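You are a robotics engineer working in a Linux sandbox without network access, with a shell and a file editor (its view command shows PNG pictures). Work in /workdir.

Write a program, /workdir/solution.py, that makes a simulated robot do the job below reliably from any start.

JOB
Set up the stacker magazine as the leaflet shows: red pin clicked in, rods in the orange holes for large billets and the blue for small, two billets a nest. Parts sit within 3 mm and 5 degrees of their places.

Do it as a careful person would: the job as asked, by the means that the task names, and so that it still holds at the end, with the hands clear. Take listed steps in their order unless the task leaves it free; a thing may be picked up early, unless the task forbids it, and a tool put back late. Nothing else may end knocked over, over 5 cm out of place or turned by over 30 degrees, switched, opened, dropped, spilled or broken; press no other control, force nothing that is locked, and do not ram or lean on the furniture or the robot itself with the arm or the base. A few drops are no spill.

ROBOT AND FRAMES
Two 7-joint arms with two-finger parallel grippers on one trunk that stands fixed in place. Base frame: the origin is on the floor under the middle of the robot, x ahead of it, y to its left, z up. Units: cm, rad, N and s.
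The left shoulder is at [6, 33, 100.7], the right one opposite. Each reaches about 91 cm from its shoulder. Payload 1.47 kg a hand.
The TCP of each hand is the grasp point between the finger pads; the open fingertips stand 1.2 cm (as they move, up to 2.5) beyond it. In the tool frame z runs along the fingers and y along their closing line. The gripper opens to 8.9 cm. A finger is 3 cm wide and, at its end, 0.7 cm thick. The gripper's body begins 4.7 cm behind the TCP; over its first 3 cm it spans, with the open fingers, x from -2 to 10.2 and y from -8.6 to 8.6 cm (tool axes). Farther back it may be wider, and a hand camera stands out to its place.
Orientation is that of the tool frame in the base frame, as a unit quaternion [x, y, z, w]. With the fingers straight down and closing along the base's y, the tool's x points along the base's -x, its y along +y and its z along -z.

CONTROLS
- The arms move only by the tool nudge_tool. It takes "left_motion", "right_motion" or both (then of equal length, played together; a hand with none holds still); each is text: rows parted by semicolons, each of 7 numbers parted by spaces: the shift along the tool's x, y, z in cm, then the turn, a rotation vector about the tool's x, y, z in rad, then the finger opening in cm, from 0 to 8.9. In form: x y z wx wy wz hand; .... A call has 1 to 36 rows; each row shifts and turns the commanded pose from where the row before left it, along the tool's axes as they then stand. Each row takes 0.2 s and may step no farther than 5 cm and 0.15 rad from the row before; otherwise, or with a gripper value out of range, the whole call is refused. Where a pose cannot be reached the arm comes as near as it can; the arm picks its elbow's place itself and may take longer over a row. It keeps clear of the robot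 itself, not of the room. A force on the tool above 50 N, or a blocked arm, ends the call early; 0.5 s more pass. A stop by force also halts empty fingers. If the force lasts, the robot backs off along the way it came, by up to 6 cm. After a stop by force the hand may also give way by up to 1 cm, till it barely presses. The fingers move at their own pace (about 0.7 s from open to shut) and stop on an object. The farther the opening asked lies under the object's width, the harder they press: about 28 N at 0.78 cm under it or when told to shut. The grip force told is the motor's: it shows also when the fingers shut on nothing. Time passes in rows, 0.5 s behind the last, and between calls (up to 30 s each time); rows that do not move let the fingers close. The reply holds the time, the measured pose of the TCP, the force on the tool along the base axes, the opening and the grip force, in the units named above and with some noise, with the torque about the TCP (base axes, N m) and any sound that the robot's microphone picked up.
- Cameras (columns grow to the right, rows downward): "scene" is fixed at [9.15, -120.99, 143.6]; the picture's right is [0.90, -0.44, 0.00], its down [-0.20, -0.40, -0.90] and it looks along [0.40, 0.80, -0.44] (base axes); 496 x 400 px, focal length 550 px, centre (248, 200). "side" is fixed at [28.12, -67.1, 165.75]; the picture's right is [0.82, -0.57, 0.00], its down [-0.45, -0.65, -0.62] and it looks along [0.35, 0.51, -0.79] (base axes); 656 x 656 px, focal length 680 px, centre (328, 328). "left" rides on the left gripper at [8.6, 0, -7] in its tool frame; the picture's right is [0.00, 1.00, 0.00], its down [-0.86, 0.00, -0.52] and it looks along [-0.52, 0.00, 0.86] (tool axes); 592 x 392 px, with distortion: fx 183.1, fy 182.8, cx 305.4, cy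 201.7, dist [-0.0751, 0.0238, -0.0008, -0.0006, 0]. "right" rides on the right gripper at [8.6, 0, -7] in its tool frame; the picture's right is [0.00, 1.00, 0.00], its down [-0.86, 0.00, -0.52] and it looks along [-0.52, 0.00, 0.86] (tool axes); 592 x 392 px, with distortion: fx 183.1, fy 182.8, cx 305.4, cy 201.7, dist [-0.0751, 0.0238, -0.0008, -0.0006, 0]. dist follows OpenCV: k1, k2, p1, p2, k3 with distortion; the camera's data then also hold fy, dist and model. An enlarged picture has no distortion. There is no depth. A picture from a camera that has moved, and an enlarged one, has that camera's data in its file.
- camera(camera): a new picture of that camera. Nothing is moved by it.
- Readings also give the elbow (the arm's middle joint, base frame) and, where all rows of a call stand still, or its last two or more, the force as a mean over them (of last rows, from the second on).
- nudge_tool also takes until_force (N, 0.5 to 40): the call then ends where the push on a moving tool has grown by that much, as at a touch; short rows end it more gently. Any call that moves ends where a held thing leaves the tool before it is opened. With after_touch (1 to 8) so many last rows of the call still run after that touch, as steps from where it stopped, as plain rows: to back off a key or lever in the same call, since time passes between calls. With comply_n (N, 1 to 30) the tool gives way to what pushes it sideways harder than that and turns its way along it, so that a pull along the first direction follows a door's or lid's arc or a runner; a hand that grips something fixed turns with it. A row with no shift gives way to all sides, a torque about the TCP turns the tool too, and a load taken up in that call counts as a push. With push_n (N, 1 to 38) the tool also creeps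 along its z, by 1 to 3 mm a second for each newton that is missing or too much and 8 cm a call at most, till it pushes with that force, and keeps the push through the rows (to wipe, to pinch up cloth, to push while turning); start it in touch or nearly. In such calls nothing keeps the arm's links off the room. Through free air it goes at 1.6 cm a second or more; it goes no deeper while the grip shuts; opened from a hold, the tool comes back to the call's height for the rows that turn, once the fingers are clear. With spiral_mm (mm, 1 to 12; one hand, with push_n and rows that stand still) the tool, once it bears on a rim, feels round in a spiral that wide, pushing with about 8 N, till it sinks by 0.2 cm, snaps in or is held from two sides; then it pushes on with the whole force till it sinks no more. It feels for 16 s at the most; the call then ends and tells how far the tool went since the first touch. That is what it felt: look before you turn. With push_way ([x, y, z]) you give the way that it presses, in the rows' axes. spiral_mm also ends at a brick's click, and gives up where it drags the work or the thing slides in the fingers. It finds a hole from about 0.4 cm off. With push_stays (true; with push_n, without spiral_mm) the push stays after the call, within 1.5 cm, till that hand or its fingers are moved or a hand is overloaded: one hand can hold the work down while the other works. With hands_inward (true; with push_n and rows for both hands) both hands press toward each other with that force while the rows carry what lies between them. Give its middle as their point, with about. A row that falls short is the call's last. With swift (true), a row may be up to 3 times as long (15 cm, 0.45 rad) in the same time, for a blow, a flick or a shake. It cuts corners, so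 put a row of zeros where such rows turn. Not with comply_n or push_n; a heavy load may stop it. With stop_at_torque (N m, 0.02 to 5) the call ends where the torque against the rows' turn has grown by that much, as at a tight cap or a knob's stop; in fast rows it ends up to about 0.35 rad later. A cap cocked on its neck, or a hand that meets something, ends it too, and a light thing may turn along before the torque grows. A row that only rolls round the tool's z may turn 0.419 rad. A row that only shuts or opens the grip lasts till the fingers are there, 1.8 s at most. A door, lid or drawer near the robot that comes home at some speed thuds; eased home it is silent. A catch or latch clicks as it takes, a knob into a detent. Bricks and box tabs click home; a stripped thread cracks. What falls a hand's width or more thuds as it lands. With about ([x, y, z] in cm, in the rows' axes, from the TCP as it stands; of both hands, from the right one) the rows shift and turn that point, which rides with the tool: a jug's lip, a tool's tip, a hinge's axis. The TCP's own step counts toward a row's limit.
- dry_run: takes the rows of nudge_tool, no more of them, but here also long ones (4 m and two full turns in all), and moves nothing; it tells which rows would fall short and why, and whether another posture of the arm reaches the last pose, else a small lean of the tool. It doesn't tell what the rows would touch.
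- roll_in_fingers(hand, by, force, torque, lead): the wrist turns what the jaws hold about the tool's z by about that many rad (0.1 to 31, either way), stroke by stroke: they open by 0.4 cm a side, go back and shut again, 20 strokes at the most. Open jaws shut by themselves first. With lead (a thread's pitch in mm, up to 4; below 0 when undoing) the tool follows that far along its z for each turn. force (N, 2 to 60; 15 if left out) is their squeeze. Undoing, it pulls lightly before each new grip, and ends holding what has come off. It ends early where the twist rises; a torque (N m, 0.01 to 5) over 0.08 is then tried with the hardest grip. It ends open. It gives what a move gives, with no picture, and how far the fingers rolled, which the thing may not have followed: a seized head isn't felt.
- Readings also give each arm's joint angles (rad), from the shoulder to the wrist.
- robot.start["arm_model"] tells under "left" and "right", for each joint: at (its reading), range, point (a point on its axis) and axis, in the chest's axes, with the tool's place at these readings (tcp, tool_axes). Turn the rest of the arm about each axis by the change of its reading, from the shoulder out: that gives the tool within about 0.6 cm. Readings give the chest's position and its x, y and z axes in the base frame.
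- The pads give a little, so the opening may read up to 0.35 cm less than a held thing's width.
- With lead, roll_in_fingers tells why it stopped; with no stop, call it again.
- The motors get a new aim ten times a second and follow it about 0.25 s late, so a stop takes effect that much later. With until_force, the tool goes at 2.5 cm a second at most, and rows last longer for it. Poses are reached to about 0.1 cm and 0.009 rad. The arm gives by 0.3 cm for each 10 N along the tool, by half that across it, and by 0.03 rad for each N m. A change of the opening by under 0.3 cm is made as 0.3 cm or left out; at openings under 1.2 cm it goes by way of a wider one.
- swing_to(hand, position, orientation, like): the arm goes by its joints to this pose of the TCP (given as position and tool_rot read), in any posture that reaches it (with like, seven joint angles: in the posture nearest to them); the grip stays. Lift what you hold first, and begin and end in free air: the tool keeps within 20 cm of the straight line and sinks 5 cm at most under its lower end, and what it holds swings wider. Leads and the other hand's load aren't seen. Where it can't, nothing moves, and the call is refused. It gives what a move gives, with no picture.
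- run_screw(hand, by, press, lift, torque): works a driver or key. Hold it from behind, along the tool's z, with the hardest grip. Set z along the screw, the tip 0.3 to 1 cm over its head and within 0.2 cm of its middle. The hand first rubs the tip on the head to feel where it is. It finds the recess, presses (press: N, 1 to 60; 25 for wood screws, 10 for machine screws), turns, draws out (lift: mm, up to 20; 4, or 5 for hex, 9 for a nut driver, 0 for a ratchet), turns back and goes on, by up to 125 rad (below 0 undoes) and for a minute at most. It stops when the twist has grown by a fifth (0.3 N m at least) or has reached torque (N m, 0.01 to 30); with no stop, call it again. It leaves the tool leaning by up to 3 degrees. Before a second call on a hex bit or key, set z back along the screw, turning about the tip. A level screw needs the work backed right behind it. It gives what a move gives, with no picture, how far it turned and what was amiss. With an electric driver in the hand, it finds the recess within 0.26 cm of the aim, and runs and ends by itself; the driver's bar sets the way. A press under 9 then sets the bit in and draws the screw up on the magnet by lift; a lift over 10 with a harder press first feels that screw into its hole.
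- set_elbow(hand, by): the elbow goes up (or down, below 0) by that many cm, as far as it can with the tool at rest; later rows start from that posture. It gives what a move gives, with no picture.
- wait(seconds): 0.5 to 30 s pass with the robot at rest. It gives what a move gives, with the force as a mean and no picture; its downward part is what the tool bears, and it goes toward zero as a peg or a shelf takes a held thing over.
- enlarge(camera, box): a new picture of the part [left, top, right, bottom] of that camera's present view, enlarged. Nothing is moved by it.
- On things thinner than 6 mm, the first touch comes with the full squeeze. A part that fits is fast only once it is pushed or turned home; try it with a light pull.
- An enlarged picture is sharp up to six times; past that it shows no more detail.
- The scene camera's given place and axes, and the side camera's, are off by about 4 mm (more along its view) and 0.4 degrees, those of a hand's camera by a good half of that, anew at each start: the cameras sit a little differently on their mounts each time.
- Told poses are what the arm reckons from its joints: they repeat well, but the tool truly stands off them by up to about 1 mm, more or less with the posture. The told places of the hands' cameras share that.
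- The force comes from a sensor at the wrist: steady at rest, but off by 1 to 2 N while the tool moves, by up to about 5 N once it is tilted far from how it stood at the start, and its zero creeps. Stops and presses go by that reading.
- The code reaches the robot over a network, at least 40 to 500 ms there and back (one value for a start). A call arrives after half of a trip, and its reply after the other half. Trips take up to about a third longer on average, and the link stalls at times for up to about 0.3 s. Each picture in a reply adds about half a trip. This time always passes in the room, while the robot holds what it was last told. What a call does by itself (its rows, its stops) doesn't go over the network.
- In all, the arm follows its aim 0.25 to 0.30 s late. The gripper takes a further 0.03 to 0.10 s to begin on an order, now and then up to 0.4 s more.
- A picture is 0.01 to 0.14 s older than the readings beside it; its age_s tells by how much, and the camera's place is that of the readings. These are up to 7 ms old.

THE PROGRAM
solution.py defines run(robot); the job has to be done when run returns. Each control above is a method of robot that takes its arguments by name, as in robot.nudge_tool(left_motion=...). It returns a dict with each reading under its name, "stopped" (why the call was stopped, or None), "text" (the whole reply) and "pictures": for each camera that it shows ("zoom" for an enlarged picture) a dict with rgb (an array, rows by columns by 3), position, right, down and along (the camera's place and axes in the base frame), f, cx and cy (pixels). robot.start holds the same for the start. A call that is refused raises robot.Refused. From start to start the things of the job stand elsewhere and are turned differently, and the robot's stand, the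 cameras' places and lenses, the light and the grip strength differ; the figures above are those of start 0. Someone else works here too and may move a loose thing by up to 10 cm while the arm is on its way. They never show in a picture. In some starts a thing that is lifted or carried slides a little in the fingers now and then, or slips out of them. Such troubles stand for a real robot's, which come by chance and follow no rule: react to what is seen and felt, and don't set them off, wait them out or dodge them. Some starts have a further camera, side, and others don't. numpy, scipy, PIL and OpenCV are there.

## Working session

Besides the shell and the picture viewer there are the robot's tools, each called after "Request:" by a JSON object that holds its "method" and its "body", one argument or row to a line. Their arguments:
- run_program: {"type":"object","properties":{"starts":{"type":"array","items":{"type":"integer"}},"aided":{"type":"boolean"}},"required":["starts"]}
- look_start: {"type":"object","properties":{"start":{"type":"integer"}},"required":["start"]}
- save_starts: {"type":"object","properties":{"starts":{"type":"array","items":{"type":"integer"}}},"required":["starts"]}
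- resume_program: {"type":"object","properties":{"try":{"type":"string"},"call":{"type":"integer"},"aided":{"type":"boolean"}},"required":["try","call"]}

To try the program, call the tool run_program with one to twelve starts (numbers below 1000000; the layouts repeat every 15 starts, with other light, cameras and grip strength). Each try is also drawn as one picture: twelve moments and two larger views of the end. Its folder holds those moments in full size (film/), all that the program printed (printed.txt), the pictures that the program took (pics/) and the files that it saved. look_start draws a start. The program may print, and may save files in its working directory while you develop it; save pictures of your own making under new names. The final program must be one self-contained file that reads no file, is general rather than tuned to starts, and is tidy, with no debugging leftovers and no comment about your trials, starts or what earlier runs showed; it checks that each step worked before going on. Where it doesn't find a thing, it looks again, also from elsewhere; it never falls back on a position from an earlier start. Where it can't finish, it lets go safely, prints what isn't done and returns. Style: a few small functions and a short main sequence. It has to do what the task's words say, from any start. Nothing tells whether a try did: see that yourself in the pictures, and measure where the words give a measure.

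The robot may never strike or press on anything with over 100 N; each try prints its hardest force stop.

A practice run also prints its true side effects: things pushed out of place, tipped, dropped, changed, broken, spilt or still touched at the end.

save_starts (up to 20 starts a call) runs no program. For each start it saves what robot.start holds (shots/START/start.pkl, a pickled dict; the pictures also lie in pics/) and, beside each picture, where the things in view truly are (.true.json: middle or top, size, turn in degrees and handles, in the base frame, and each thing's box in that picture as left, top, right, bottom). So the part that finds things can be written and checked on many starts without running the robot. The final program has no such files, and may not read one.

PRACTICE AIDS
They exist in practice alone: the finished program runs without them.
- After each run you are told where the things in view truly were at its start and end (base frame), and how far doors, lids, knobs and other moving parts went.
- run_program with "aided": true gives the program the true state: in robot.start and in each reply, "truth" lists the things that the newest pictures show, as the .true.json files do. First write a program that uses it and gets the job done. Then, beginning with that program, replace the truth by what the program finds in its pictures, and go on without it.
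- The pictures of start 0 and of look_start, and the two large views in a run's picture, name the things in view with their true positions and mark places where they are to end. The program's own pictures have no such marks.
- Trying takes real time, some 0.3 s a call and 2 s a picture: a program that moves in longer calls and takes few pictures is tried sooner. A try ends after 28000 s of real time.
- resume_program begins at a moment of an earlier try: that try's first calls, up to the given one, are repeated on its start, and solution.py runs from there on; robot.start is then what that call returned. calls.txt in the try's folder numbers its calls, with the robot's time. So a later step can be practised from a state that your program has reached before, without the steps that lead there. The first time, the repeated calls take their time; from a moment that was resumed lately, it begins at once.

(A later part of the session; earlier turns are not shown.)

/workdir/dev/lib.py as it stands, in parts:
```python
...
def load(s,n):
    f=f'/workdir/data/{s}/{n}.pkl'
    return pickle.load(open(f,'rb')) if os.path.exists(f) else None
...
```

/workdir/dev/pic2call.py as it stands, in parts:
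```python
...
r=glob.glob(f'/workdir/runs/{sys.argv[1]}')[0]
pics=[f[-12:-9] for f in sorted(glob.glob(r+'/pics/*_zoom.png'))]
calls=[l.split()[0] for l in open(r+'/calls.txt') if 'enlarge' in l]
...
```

Request:
{"method": "run_program", "body": {
  "starts": [436,437,438,439,440,441,442,443,444,445,446,447]
}}

```text
start 436: the program ran to its end; ended at 871 s after 499 calls; force stops 0; side effects: none; picture: runs/049_start436/film.png
truly, at the start (base frame, cm): guide rod middle [63.1, 28.6, 78.9], turned -90.0 degrees; guide rod middle [63.1, 24.0, 78.9], turned -90.0 degrees; guide rod middle [63.1, 19.4, 78.9], turned -90.0 degrees; guide rod middle [67.7, 28.6, 78.9], turned -90.0 degrees; guide rod middle [67.7, 24.0, 78.9], turned -90.0 degrees; guide rod middle [67.7, 19.4, 78.9], turned -90.0 degrees; guide rod middle [72.3, 28.6, 78.9], turned -90.0 degrees; guide rod middle [72.3, 24.0, 78.9], turned -90.0 degrees; guide rod middle [72.3, 19.4, 78.9], turned -90.0 degrees; guide rod middle [76.9, 28.6, 78.9], turned -90.0 degrees; guide rod middle [76.9, 24.0, 78.9], turned -90.0 degrees; guide rod middle [76.9, 19.4, 78.9], turned -90.0 degrees; large billet middle [83.4, -45.8, 76.0], turned 48.0 degrees; small billet middle [72.1, -52.2, 76.0], turned 49.0 degrees; large billet middle [55.2, -19.1, 76.0], turned -25.0 degrees; large billet middle [69.0, -42.0, 76.0], turned -150.0 degrees
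truly, at the end (base frame, cm): guide rod middle [73.8, -10.3, 79.7], turned -89.0 degrees; guide rod middle [70.2, -10.3, 79.7], turned -90.0 degrees; guide rod middle [70.6, -1.6, 77.8], turned 35.0 degrees; guide rod middle [67.9, 28.1, 78.9], turned -81.0 degrees; guide rod middle [67.7, 24.0, 78.9], turned -90.0 degrees; guide rod middle [67.7, 19.4, 78.9], turned -90.0 degrees; guide rod middle [72.0, -0.4, 79.7], turned -113.0 degrees; guide rod middle [73.8, -6.7, 79.7], turned -112.0 degrees; guide rod middle [70.2, -6.8, 79.7], turned -76.0 degrees; guide rod middle [75.3, 2.9, 79.7], turned -104.0 degrees; guide rod middle [72.0, 6.3, 79.7], turned -105.0 degrees; guide rod middle [68.7, 2.9, 79.7], turned -103.0 degrees; large billet middle [83.4, -45.8, 76.0], turned 48.0 degrees; small billet middle [72.1, -52.2, 76.0], turned 49.0 degrees; large billet middle [55.2, -19.1, 76.0], turned -25.0 degrees; large billet middle [69.0, -42.0, 76.0], turned -150.0 degrees
Looking again: a rod was lost in lifting
Looking again: the right hand was stopped on its way
Looking again: a rod has been moved
Looking again: a rod has been moved
Looking again: a rod has been moved
Looking again: a rod has been moved
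Looking again: a rod has been moved
Not done: still to go in: 4 x rod, 4 x large billet, 2 x small billet

start 437: the program ran to its end; ended at 905 s after 571 calls; force stops 0; side effects: none; picture: runs/049_start437/film.png
truly, at the start (base frame, cm): guide rod middle [63.1, 33.6, 78.9], turned -90.0 degrees; guide rod middle [63.1, 29.0, 78.9], turned -90.0 degrees; guide rod middle [63.1, 24.4, 78.9], turned -90.0 degrees; guide rod middle [67.7, 33.6, 78.9], turned -90.0 degrees; guide rod middle [67.7, 29.0, 78.9], turned -90.0 degrees; guide rod middle [67.7, 24.4, 78.9], turned -90.0 degrees; guide rod middle [72.3, 33.6, 78.9], turned -90.0 degrees; guide rod middle [72.3, 29.0, 78.9], turned -90.0 degrees; guide rod middle [72.3, 24.4, 78.9], turned -90.0 degrees; guide rod middle [76.9, 33.6, 78.9], turned -90.0 degrees; guide rod middle [76.9, 29.0, 78.9], turned -90.0 degrees; guide rod middle [76.9, 24.4, 78.9], turned -90.0 degrees; large billet middle [55.2, -16.5, 76.0], turned 19.0 degrees; small billet middle [81.3, -24.1, 76.0], turned -168.0 degrees; large billet middle [83.8, -10.9, 76.0], turned 143.0 degrees; large billet middle [69.1, -46.4, 76.0], turned -138.0 degrees
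truly, at the end (base frame, cm): guide rod middle [70.2, -5.3, 79.7], turned -81.0 degrees; guide rod middle [75.3, -15.0, 79.7], turned -122.0 degrees; guide rod middle [72.0, -18.4, 79.7], turned -124.0 degrees; guide rod middle [73.8, -1.7, 79.7], turned -112.0 degrees; guide rod middle [72.0, -11.7, 79.7], turned -124.0 degrees; guide rod middle [68.7, -15.0, 79.7], turned -120.0 degrees; guide rod middle [72.0, 11.3, 79.7], turned -97.0 degrees; guide rod middle [73.8, -5.3, 79.7], turned -90.0 degrees; guide rod middle [70.2, -1.7, 79.7], turned -82.0 degrees; guide rod middle [75.3, 8.0, 79.7], turned -169.0 degrees; guide rod middle [72.0, 4.7, 79.7], turned -105.0 degrees; guide rod middle [68.7, 8.0, 79.7], turned -105.0 degrees; large billet middle [72.1, -15.0, 79.2], turned 11.0 degrees; small billet middle [71.9, -3.4, 83.2], turned -150.0 degrees; large billet middle [71.8, -15.1, 83.2], turned -179.0 degrees; large billet middle [72.2, 7.9, 79.2], turned -79.0 degrees
Looking again: the left hand was stopped on its way
Looking again: a large billet was lost in lifting

start 438: the program ran to its end; ended at 720 s after 477 calls; force stops 0; side effects: none; picture: runs/049_start438/film.png
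truly, at the start (base frame, cm): guide rod middle [63.1, 28.6, 78.9], turned -90.0 degrees; guide rod middle [63.1, 24.0, 78.9], turned -90.0 degrees; guide rod middle [63.1, 19.4, 78.9], turned -90.0 degrees; guide rod middle [67.7, 28.6, 78.9], turned -90.0 degrees; guide rod middle [67.7, 24.0, 78.9], turned -90.0 degrees; guide rod middle [67.7, 19.4, 78.9], turned -90.0 degrees; guide rod middle [72.3, 28.6, 78.9], turned -90.0 degrees; guide rod middle [72.3, 24.0, 78.9], turned -90.0 degrees; guide rod middle [72.3, 19.4, 78.9], turned -90.0 degrees; guide rod middle [76.9, 28.6, 78.9], turned -90.0 degrees; guide rod middle [76.9, 24.0, 78.9], turned -90.0 degrees; guide rod middle [76.9, 19.4, 78.9], turned -90.0 degrees; large billet middle [54.8, -42.2, 76.0], turned -126.0 degrees; small billet middle [83.9, -43.2, 76.0], turned -121.0 degrees; large billet middle [55.9, -25.5, 76.0], turned 178.0 degrees; large billet middle [68.6, -56.2, 76.0], turned 156.0 degrees
truly, at the end (base frame, cm): guide rod middle [75.3, -20.0, 79.7], turned -120.0 degrees; guide rod middle [72.0, -16.7, 79.7], turned -122.0 degrees; guide rod middle [72.0, -23.3, 79.7], turned -126.0 degrees; guide rod middle [73.8, -10.3, 79.7], turned -90.0 degrees; guide rod middle [70.2, -10.3, 79.7], turned -90.0 degrees; guide rod middle [68.7, -20.0, 79.7], turned -113.0 degrees; guide rod middle [72.0, -0.3, 79.7], turned -112.0 degrees; guide rod middle [73.8, -6.7, 79.7], turned -114.0 degrees; guide rod middle [70.2, -6.7, 79.7], turned -80.0 degrees; guide rod middle [75.3, 3.0, 79.7], turned -105.0 degrees; guide rod middle [72.0, 6.3, 79.7], turned -105.0 degrees; guide rod middle [68.7, 3.0, 79.7], turned -105.0 degrees; large billet middle [71.9, -20.0, 83.2], turned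 -76.0 degrees; small billet middle [72.0, -8.5, 83.2], turned -110.0 degrees; large billet middle [72.0, -20.1, 79.2], turned -146.0 degrees; large billet middle [71.9, 3.0, 83.2], turned -138.0 degrees

start 439: the program ran to its end; ended at 754 s after 493 calls; force stops 0; side effects: none; picture: runs/049_start439/film.png
truly, at the start (base frame, cm): guide rod middle [63.1, 28.6, 78.9], turned -90.0 degrees; guide rod middle [63.1, 24.0, 78.9], turned -90.0 degrees; guide rod middle [63.1, 19.4, 78.9], turned -90.0 degrees; guide rod middle [67.7, 28.6, 78.9], turned -90.0 degrees; guide rod middle [67.7, 24.0, 78.9], turned -90.0 degrees; guide rod middle [67.7, 19.4, 78.9], turned -90.0 degrees; guide rod middle [72.3, 28.6, 78.9], turned -90.0 degrees; guide rod middle [72.3, 24.0, 78.9], turned -90.0 degrees; guide rod middle [72.3, 19.4, 78.9], turned -90.0 degrees; guide rod middle [76.9, 28.6, 78.9], turned -90.0 degrees; guide rod middle [76.9, 24.0, 78.9], turned -90.0 degrees; guide rod middle [76.9, 19.4, 78.9], turned -90.0 degrees; large billet middle [66.4, -34.3, 76.0], turned 16.0 degrees; small billet middle [78.3, -42.3, 76.0], turned -99.0 degrees; large billet middle [55.7, -25.0, 76.0], turned -178.0 degrees; large billet middle [60.0, -42.1, 76.0], turned 174.0 degrees
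truly, at the end (base frame, cm): guide rod middle [73.8, -10.3, 79.7], turned -90.0 degrees; guide rod middle [75.3, -20.0, 79.7], turned -121.0 degrees; guide rod middle [72.0, -23.3, 79.7], turned -112.0 degrees; guide rod middle [70.2, -6.7, 79.7], turned -83.0 degrees; guide rod middle [72.0, -16.7, 79.7], turned -90.0 degrees; guide rod middle [68.7, -20.0, 79.7], turned -115.0 degrees; guide rod middle [72.0, -0.3, 79.7], turned -113.0 degrees; guide rod middle [73.8, -6.7, 79.7], turned -113.0 degrees; guide rod middle [70.2, -10.3, 79.7], turned -82.0 degrees; guide rod middle [75.3, 3.0, 79.7], turned -105.0 degrees; guide rod middle [72.0, 6.3, 79.7], turned -104.0 degrees; guide rod middle [68.7, 3.0, 79.7], turned -101.0 degrees; large billet middle [71.9, 2.9, 79.2], turned 57.0 degrees; small billet middle [71.9, -8.5, 79.2], turned -92.0 degrees; large billet middle [71.9, -20.1, 79.2], turned -147.0 degrees; large billet middle [71.9, 3.0, 83.2], turned -134.0 degrees

start 440: the program ran to its end; ended at 844 s after 494 calls; force stops 0; side effects: none; picture: runs/049_start440/film.png
truly, at the start (base frame, cm): guide rod middle [63.1, 33.6, 78.9], turned -90.0 degrees; guide rod middle [63.1, 29.0, 78.9], turned -90.0 degrees; guide rod middle [63.1, 24.4, 78.9], turned -90.0 degrees; guide rod middle [67.7, 33.6, 78.9], turned -90.0 degrees; guide rod middle [67.7, 29.0, 78.9], turned -90.0 degrees; guide rod middle [67.7, 24.4, 78.9], turned -90.0 degrees; guide rod middle [72.3, 33.6, 78.9], turned -90.0 degrees; guide rod middle [72.3, 29.0, 78.9], turned -90.0 degrees; guide rod middle [72.3, 24.4, 78.9], turned -90.0 degrees; guide rod middle [76.9, 33.6, 78.9], turned -90.0 degrees; guide rod middle [76.9, 29.0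, 78.9], turned -90.0 degrees; guide rod middle [76.9, 24.4, 78.9], turned -90.0 degrees; large billet middle [69.2, -43.8, 76.0], turned -52.0 degrees; small billet middle [58.2, -37.0, 76.0], turned -14.0 degrees; large billet middle [58.7, -18.6, 76.0], turned -57.0 degrees; large billet middle [84.1, -29.2, 76.0], turned -123.0 degrees
truly, at the end (base frame, cm): guide rod middle [75.3, -15.0, 79.7], turned -120.0 degrees; guide rod middle [72.0, -18.3, 79.7], turned -120.0 degrees; guide rod middle [68.7, -15.0, 79.7], turned -120.0 degrees; guide rod middle [73.8, -5.3, 79.7], turned -92.0 degrees; guide rod middle [70.2, -5.3, 79.7], turned -82.0 degrees; guide rod middle [72.0, -11.7, 79.7], turned -120.0 degrees; guide rod middle [72.0, 4.7, 79.7], turned -105.0 degrees; guide rod middle [73.8, -1.7, 79.7], turned -112.0 degrees; guide rod middle [70.2, -1.7, 79.7], turned -80.0 degrees; guide rod middle [75.3, 8.0, 79.7], turned -104.0 degrees; guide rod middle [72.0, 11.3, 79.7], turned -101.0 degrees; guide rod middle [68.7, 8.0, 79.7], turned -101.0 degrees; large billet middle [71.8, -15.1, 79.2], turned 2.0 degrees; small billet middle [72.0, -3.5, 83.2], turned -12.0 degrees; large billet middle [72.0, 8.0, 79.2], turned -30.0 degrees; large billet middle [71.9, 8.0, 83.2], turned -79.0 degrees
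Looking again: the fingers missed a large billet

start 441: the program ran to its end; ended at 818 s after 486 calls; force stops 0; side effects: none; picture: runs/049_start441/film.png
truly, at the start (base frame, cm): guide rod middle [63.1, 33.6, 78.9], turned -90.0 degrees; guide rod middle [63.1, 29.0, 78.9], turned -90.0 degrees; guide rod middle [63.1, 24.4, 78.9], turned -90.0 degrees; guide rod middle [67.7, 33.6, 78.9], turned -90.0 degrees; guide rod middle [67.7, 29.0, 78.9], turned -90.0 degrees; guide rod middle [67.7, 24.4, 78.9], turned -90.0 degrees; guide rod middle [72.3, 33.6, 78.9], turned -90.0 degrees; guide rod middle [72.3, 29.0, 78.9], turned -90.0 degrees; guide rod middle [72.3, 24.4, 78.9], turned -90.0 degrees; guide rod middle [76.9, 33.6, 78.9], turned -90.0 degrees; guide rod middle [76.9, 29.0, 78.9], turned -90.0 degrees; guide rod middle [76.9, 24.4, 78.9], turned -90.0 degrees; large billet middle [58.0, -39.0, 76.0], turned -158.0 degrees; small billet middle [70.0, -52.6, 76.0], turned 138.0 degrees; large billet middle [77.0, -39.4, 76.0], turned 51.0 degrees; large billet middle [58.1, -54.2, 76.0], turned 42.0 degrees
truly, at the end (base frame, cm): guide rod middle [70.2, -5.4, 79.7], turned -83.0 degrees; guide rod middle [75.3, -15.0, 79.7], turned -121.0 degrees; guide rod middle [72.0, -18.4, 79.7], turned -124.0 degrees; guide rod middle [73.8, -5.3, 79.7], turned -89.0 degrees; guide rod middle [72.0, -11.7, 79.7], turned -124.0 degrees; guide rod middle [68.7, -15.0, 79.7], turned -120.0 degrees; guide rod middle [72.0, 11.3, 79.7], turned -101.0 degrees; guide rod middle [73.8, -1.8, 79.7], turned -113.0 degrees; guide rod middle [70.2, -1.8, 79.7], turned -80.0 degrees; guide rod middle [75.3, 8.0, 79.7],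 turned -105.0 degrees; guide rod middle [72.0, 4.6, 79.7], turned -105.0 degrees; guide rod middle [68.7, 8.0, 79.7], turned -101.0 degrees; large billet middle [72.2, -15.0, 79.2], turned -103.0 degrees; small billet middle [71.8, -3.6, 79.2], turned 145.0 degrees; large billet middle [71.9, 7.9, 83.2], turned 102.0 degrees; large billet middle [72.1, 8.0, 79.2], turned 109.0 degrees

start 442: the program ran to its end; ended at 793 s after 527 calls; force stops 0; side effects: none; picture: runs/049_start442/film.png
truly, at the start (base frame, cm): guide rod middle [63.1, 48.6, 78.9], turned -90.0 degrees; guide rod middle [63.1, 44.0, 78.9], turned -90.0 degrees; guide rod middle [63.1, 39.4, 78.9], turned -90.0 degrees; guide rod middle [67.7, 48.6, 78.9], turned -90.0 degrees; guide rod middle [67.7, 44.0, 78.9], turned -90.0 degrees; guide rod middle [67.7, 39.4, 78.9], turned -90.0 degrees; guide rod middle [72.3, 48.6, 78.9], turned -90.0 degrees; guide rod middle [72.3, 44.0, 78.9], turned -90.0 degrees; guide rod middle [72.3, 39.4, 78.9], turned -90.0 degrees; guide rod middle [76.9, 48.6, 78.9], turned -90.0 degrees; guide rod middle [76.9, 44.0, 78.9], turned -90.0 degrees; guide rod middle [76.9, 39.4, 78.9], turned -90.0 degrees; large billet middle [79.2, -39.2, 76.0], turned 87.0 degrees; small billet middle [63.2, -22.8, 76.0], turned 29.0 degrees; large billet middle [68.0, -13.9, 76.0], turned -47.0 degrees; large billet middle [54.9, 12.4, 76.0], turned -15.0 degrees
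truly, at the end (base frame, cm): guide rod middle [75.3, 0.0, 79.7], turned -105.0 degrees; guide rod middle [72.0, 3.3, 79.7], turned -103.0 degrees; guide rod middle [68.7, 0.0, 79.7], turned -125.0 degrees; guide rod middle [68.7, 23.0, 79.7], turned -90.0 degrees; guide rod middle [70.2, 13.3, 79.7], turned -81.0 degrees; guide rod middle [72.0, -3.4, 79.7], turned -124.0 degrees; guide rod middle [72.0, 26.3, 79.7], turned -87.0 degrees; guide rod middle [73.8, 9.7, 79.7], turned -79.0 degrees; guide rod middle [70.2, 9.7, 79.7], turned -92.0 degrees; guide rod middle [75.3, 23.0, 79.7], turned -89.0 degrees; guide rod middle [72.0, 19.7, 79.7], turned -98.0 degrees; guide rod middle [73.8, 13.3, 79.7], turned -114.0 degrees; large billet middle [72.0, 0.1, 83.2], turned 139.0 degrees; small billet middle [71.9, 11.6, 79.2], turned 68.0 degrees; large billet middle [72.1, 23.1, 79.2], turned -55.0 degrees; large billet middle [71.8, 0.1, 79.2], turned -33.0 degrees
Looking again: a rod was lost in lifting

start 443: the program ran to its end; ended at 920 s after 586 calls; force stops 0; side effects: none; picture: runs/049_start443/film.png
truly, at the start (base frame, cm): guide rod middle [63.1, 18.6, 78.9], turned -90.0 degrees; guide rod middle [63.1, 14.0, 78.9], turned -90.0 degrees; guide rod middle [63.1, 9.4, 78.9], turned -90.0 degrees; guide rod middle [67.7, 18.6, 78.9], turned -90.0 degrees; guide rod middle [67.7, 14.0, 78.9], turned -90.0 degrees; guide rod middle [67.7, 9.4, 78.9], turned -90.0 degrees; guide rod middle [72.3, 18.6, 78.9], turned -90.0 degrees; guide rod middle [72.3, 14.0, 78.9], turned -90.0 degrees; guide rod middle [72.3, 9.4, 78.9], turned -90.0 degrees; guide rod middle [76.9, 18.6, 78.9], turned -90.0 degrees; guide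 rod middle [76.9, 14.0, 78.9], turned -90.0 degrees; guide rod middle [76.9, 9.4, 78.9], turned -90.0 degrees; large billet middle [75.1, -53.4, 76.0], turned 14.0 degrees; small billet middle [65.8, -61.5, 76.0], turned -157.0 degrees; large billet middle [91.2, -44.9, 76.0], turned -176.0 degrees; large billet middle [61.2, -49.5, 76.0], turned 27.0 degrees
truly, at the end (base frame, cm): guide rod middle [70.2, -16.8, 79.7], turned -97.0 degrees; guide rod middle [68.7, -30.1, 79.7], turned -127.0 degrees; guide rod middle [72.0, -33.4, 79.7], turned -149.0 degrees; guide rod middle [70.2, -20.4, 79.7], turned -78.0 degrees; guide rod middle [75.3, -30.0, 79.7], turned -111.0 degrees; guide rod middle [73.8, -20.3, 79.7], turned -30.0 degrees; guide rod middle [72.0, -10.4, 79.7], turned -103.0 degrees; guide rod middle [72.0, -26.7, 79.7], turned -114.0 degrees; guide rod middle [73.8, -16.7, 79.7], turned -90.0 degrees; guide rod middle [75.3, -7.0, 79.7], turned -111.0 degrees; guide rod middle [72.0, -3.7, 79.7], turned -104.0 degrees; guide rod middle [68.7, -7.0, 79.7], turned -105.0 degrees; large billet middle [72.1, -30.0, 79.2], turned 78.0 degrees; small billet middle [71.9, -18.5, 83.2], turned -136.0 degrees; large billet middle [72.0, -30.1, 83.2], turned -129.0 degrees; large billet middle [72.0, -6.9, 83.2], turned 87.0 degrees
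Looking again: a rod does not sit in its place
Looking again: a large billet has been moved

start 444: the program ran to its end; ended at 831 s after 540 calls; force stops 0; side effects: none; picture: runs/049_start444/film.png
truly, at the start (base frame, cm): guide rod middle [63.1, 28.6, 78.9], turned -90.0 degrees; guide rod middle [63.1, 24.0, 78.9], turned -90.0 degrees; guide rod middle [63.1, 19.4, 78.9], turned -90.0 degrees; guide rod middle [67.7, 28.6, 78.9], turned -90.0 degrees; guide rod middle [67.7, 24.0, 78.9], turned -90.0 degrees; guide rod middle [67.7, 19.4, 78.9], turned -90.0 degrees; guide rod middle [72.3, 28.6, 78.9], turned -90.0 degrees; guide rod middle [72.3, 24.0, 78.9], turned -90.0 degrees; guide rod middle [72.3, 19.4, 78.9], turned -90.0 degrees; guide rod middle [76.9, 28.6, 78.9], turned -90.0 degrees; guide rod middle [76.9, 24.0, 78.9], turned -90.0 degrees; guide rod middle [76.9, 19.4, 78.9], turned -90.0 degrees; large billet middle [75.9, -41.3, 76.0], turned 119.0 degrees; small billet middle [77.7, -59.9, 76.0], turned 115.0 degrees; large billet middle [55.6, -35.3, 76.0], turned 175.0 degrees; large billet middle [85.3, -40.3, 76.0], turned 75.0 degrees
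truly, at the end (base frame, cm): guide rod middle [73.8, -10.3, 79.7], turned -90.0 degrees; guide rod middle [75.3, -20.0, 79.7], turned -125.0 degrees; guide rod middle [72.0, -23.4, 79.7], turned -124.0 degrees; guide rod middle [70.2, -6.8, 79.7], turned -82.0 degrees; guide rod middle [72.0, -16.7, 79.7], turned -96.0 degrees; guide rod middle [68.7, -20.0, 79.7], turned -113.0 degrees; guide rod middle [72.0, 6.3, 79.7], turned -104.0 degrees; guide rod middle [73.8, -6.7, 79.7], turned -113.0 degrees; guide rod middle [70.2, -10.3, 79.7], turned -85.0 degrees; guide rod middle [75.3, 3.0, 79.7], turned -104.0 degrees; guide rod middle [72.0, -0.4, 79.7], turned -109.0 degrees; guide rod middle [68.7, 3.0, 79.7], turned -101.0 degrees; large billet middle [72.0, 3.0, 79.2], turned 167.0 degrees; small billet middle [71.9, -8.4, 83.2], turned 137.0 degrees; large billet middle [72.2, -20.0, 79.2], turned -145.0 degrees; large billet middle [71.9, -20.0, 83.2], turned 127.0 degrees
Looking again: a rod was lost in lifting

start 445: the program ran to its end; ended at 894 s after 566 calls; force stops 0; side effects: none; picture: runs/049_start445/film.png
truly, at the start (base frame, cm): guide rod middle [63.1, 28.6, 78.9], turned -90.0 degrees; guide rod middle [63.1, 24.0, 78.9], turned -90.0 degrees; guide rod middle [63.1, 19.4, 78.9], turned -90.0 degrees; guide rod middle [67.7, 28.6, 78.9], turned -90.0 degrees; guide rod middle [67.7, 24.0, 78.9], turned -90.0 degrees; guide rod middle [67.7, 19.4, 78.9], turned -90.0 degrees; guide rod middle [72.3, 28.6, 78.9], turned -90.0 degrees; guide rod middle [72.3, 24.0, 78.9], turned -90.0 degrees; guide rod middle [72.3, 19.4, 78.9], turned -90.0 degrees; guide rod middle [76.9, 28.6, 78.9], turned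 -90.0 degrees; guide rod middle [76.9, 24.0, 78.9], turned -90.0 degrees; guide rod middle [76.9, 19.4, 78.9], turned -90.0 degrees; large billet middle [56.6, -20.0, 76.0], turned -178.0 degrees; small billet middle [76.1, -52.7, 76.0], turned 62.0 degrees; large billet middle [83.9, -41.2, 76.0], turned 2.0 degrees; large billet middle [61.9, -56.4, 76.0], turned 105.0 degrees
truly, at the end (base frame, cm): guide rod middle [73.8, -10.3, 79.7], turned -86.0 degrees; guide rod middle [75.3, -20.0, 79.7], turned -107.0 degrees; guide rod middle [72.0, -23.3, 79.7], turned -118.0 degrees; guide rod middle [70.2, -6.7, 79.7], turned -82.0 degrees; guide rod middle [72.0, -16.7, 79.7], turned -97.0 degrees; guide rod middle [68.7, -20.0, 79.7], turned -113.0 degrees; guide rod middle [72.0, -0.3, 79.7], turned -113.0 degrees; guide rod middle [73.8, -6.7, 79.7], turned -112.0 degrees; guide rod middle [70.2, -10.3, 79.7], turned -105.0 degrees; guide rod middle [75.3, 3.0, 79.7], turned -101.0 degrees; guide rod middle [72.0, 6.3, 79.7], turned -105.0 degrees; guide rod middle [68.7, 3.0, 79.7], turned -105.0 degrees; large billet middle [71.9, -20.0, 79.2], turned -148.0 degrees; small billet middle [71.8, -8.6, 79.2], turned 71.0 degrees; large billet middle [71.9, -20.1, 83.2], turned 56.0 degrees; large billet middle [72.0, 2.9, 83.2], turned 176.0 degrees
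Looking again: a large billet has been moved

start 446: the program ran to its end; ended at 959 s after 601 calls; force stops 0; side effects: none; picture: runs/049_start446/film.png
truly, at the start (base frame, cm): guide rod middle [63.1, 28.6, 78.9], turned -90.0 degrees; guide rod middle [63.1, 24.0, 78.9], turned -90.0 degrees; guide rod middle [63.1, 19.4, 78.9], turned -90.0 degrees; guide rod middle [67.7, 28.6, 78.9], turned -90.0 degrees; guide rod middle [67.7, 24.0, 78.9], turned -90.0 degrees; guide rod middle [67.7, 19.4, 78.9], turned -90.0 degrees; guide rod middle [72.3, 28.6, 78.9], turned -90.0 degrees; guide rod middle [72.3, 24.0, 78.9], turned -90.0 degrees; guide rod middle [72.3, 19.4, 78.9], turned -90.0 degrees; guide rod middle [76.9, 28.6, 78.9], turned -90.0 degrees; guide rod middle [76.9, 24.0, 78.9], turned -90.0 degrees; guide rod middle [76.9, 19.4, 78.9], turned -90.0 degrees; large billet middle [72.1, -35.2, 76.0], turned 87.0 degrees; small billet middle [58.6, -44.5, 76.0], turned 9.0 degrees; large billet middle [61.2, -52.8, 76.0], turned 70.0 degrees; large billet middle [84.6, -54.4, 76.0], turned -79.0 degrees
truly, at the end (base frame, cm): guide rod middle [73.7, -10.3, 79.7], turned -90.0 degrees; guide rod middle [72.0, -16.7, 79.7], turned -120.0 degrees; guide rod middle [75.3, -20.0, 79.7], turned -126.0 degrees; guide rod middle [70.2, -6.7, 79.7], turned -82.0 degrees; guide rod middle [72.0, -23.3, 79.7], turned -112.0 degrees; guide rod middle [68.7, -20.0, 79.7], turned -114.0 degrees; guide rod middle [72.0, -0.4, 79.7], turned -113.0 degrees; guide rod middle [73.8, -6.8, 79.7], turned -112.0 degrees; guide rod middle [70.2, -10.3, 79.7], turned -81.0 degrees; guide rod middle [75.3, 3.0, 79.7], turned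 -104.0 degrees; guide rod middle [72.0, 6.3, 79.7], turned -105.0 degrees; guide rod middle [68.7, 3.0, 79.7], turned -101.0 degrees; large billet middle [71.8, 3.0, 79.2], turned 129.0 degrees; small billet middle [72.0, -8.6, 83.2], turned 23.0 degrees; large billet middle [71.9, -19.9, 79.2], turned 134.0 degrees; large billet middle [71.9, -20.1, 83.2], turned -19.0 degrees

start 447: the program ran to its end; ended at 899 s after 553 calls; force stops 0; side effects: none; picture: runs/049_start447/film.png
truly, at the start (base frame, cm): guide rod middle [63.1, 38.6, 78.9], turned -90.0 degrees; guide rod middle [63.1, 34.0, 78.9], turned -90.0 degrees; guide rod middle [63.1, 29.4, 78.9], turned -90.0 degrees; guide rod middle [67.7, 38.6, 78.9], turned -90.0 degrees; guide rod middle [67.7, 34.0, 78.9], turned -90.0 degrees; guide rod middle [67.7, 29.4, 78.9], turned -90.0 degrees; guide rod middle [72.3, 38.6, 78.9], turned -90.0 degrees; guide rod middle [72.3, 34.0, 78.9], turned -90.0 degrees; guide rod middle [72.3, 29.4, 78.9], turned -90.0 degrees; guide rod middle [76.9, 38.6, 78.9], turned -90.0 degrees; guide rod middle [76.9, 34.0, 78.9], turned -90.0 degrees; guide rod middle [76.9, 29.4, 78.9], turned -90.0 degrees; large billet middle [74.4, -36.6, 76.0], turned -109.0 degrees; small billet middle [88.6, -27.0, 76.0], turned -49.0 degrees; large billet middle [86.2, -3.5, 76.0], turned 138.0 degrees; large billet middle [49.5, -30.3, 76.0], turned 94.0 degrees
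truly, at the end (base frame, cm): guide rod middle [70.2, -0.3, 79.7], turned -82.0 degrees; guide rod middle [75.3, -10.0, 79.7], turned -116.0 degrees; guide rod middle [68.6, -10.0, 79.7], turned -128.0 degrees; guide rod middle [68.7, 13.0, 79.7], turned -97.0 degrees; guide rod middle [72.0, -6.7, 79.7], turned -99.0 degrees; guide rod middle [72.0, -13.4, 79.7], turned -122.0 degrees; guide rod middle [72.0, 16.3, 79.7], turned -101.0 degrees; guide rod middle [73.8, -0.3, 79.7], turned -83.0 degrees; guide rod middle [70.2, 3.2, 79.7], turned -90.0 degrees; guide rod middle [75.3, 12.9, 79.7], turned -98.0 degrees; guide rod middle [72.0, 9.7, 79.7], turned -103.0 degrees; guide rod middle [73.8, 3.3, 79.7], turned -113.0 degrees; large billet middle [72.0, 12.9, 83.2], turned -63.0 degrees; small billet middle [71.9, 1.4, 83.2], turned -57.0 degrees; large billet middle [71.8, -10.2, 83.2], turned 168.0 degrees; large billet middle [72.2, -10.0, 79.2], turned 104.0 degrees
Looking again: a pin has been moved
```

```bash
cd /workdir; ls runs/049_start436/pics | grep png | tr '\n' ' ' | sed 's/_zoom.png//g'; python - <<'E'
import json,glob,numpy as np
for f in sorted(glob.glob('/workdir/runs/049_start436/pics/*_zoom.json'))[-62:]:
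    j=json.load(open(f)); print(f[-13:-10],np.round(j['position'],1),np.round(j['along'],2),end=' | ') if j['position'][2]<112 else None
E
cat dev/pic2call.py
```

```text
000_left.png 000_right.png 000_scene.png 000_side.png 004 008 011 014 018 026 029 033 037 039 045 048 055 062 069 074 077 095 097 107 131 133 140 147 150 152 159 166 169 171 178 184 188 190 196 203 206 209 215 222 226 228 236 264 268 270 278 280 283 285 291 294 300 307 311 313 320 327 335 338 346 348 354 356 359 361 364 366 368 370 374 377 380 383 388 390 393 395 397 399 405 407 409 411 414 416 421 424 429 431 434 436 438 440 446 448 450 452 455 457 462 465 470 472 475 477 479 481 486 489 491 493 496 498 503 506 511 513 516 518 520 522 527 529 531 533 537 539 543 546 380 [ 71.4   1.  101.4] [-0.02  0.01 -1.  ] | 383 [71.8  1.2 98.4] [-0.02  0.01 -1.  ] | 421 [ 71.4   1.  101.3] [-0.02  0.01 -1.  ] | 424 [71.7  1.2 98.5] [-0.02  0.01 -1.  ] | 462 [ 71.4   1.  101.5] [-0.02  0.01 -1.  ] | 465 [71.7  1.1 98.4] [-0.02  0.01 -1.  ] | 503 [ 71.3   0.9 101.4] [-0.02  0.01 -1.  ] | 506 [71.7  1.1 98.4] [-0.02  0.01 -1.  ] | 543 [ 71.4   1.  101.4] [-0.02  0.01 -1.  ] | 546 [71.7  1.2 98.5] [-0.02  0.01 -1.  ] | import sys,glob
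r=glob.glob(f'/workdir/runs/{sys.argv[1]}')[0]
pics=[f[-12:-9] for f in sorted(glob.glob(r+'/pics/*_zoom.png'))]
calls=[l.split()[0] for l in open(r+'/calls.txt') if 'enlarge' in l]
m=dict(zip(pics,calls)); print({p:m[p] for p in sys.argv[2:]})
```

```bash
cd /workdir && ls && wc -l src/*.py
```

```text
data
dev
pics
runs
shots
solution.py
src
src_v1
src_v10
src_v11
src_v11a
src_v11b
src_v2
src_v3
src_v4
src_v5
src_v6
src_v7
src_v8
src_v9
start0
tmp
  119 src/a_head.py
  206 src/b_vision.py
  160 src/c_world.py
  192 src/d_arm.py
  281 src/e_plan.py
  174 src/f_find.py
  387 src/g_act.py
 1519 total
```

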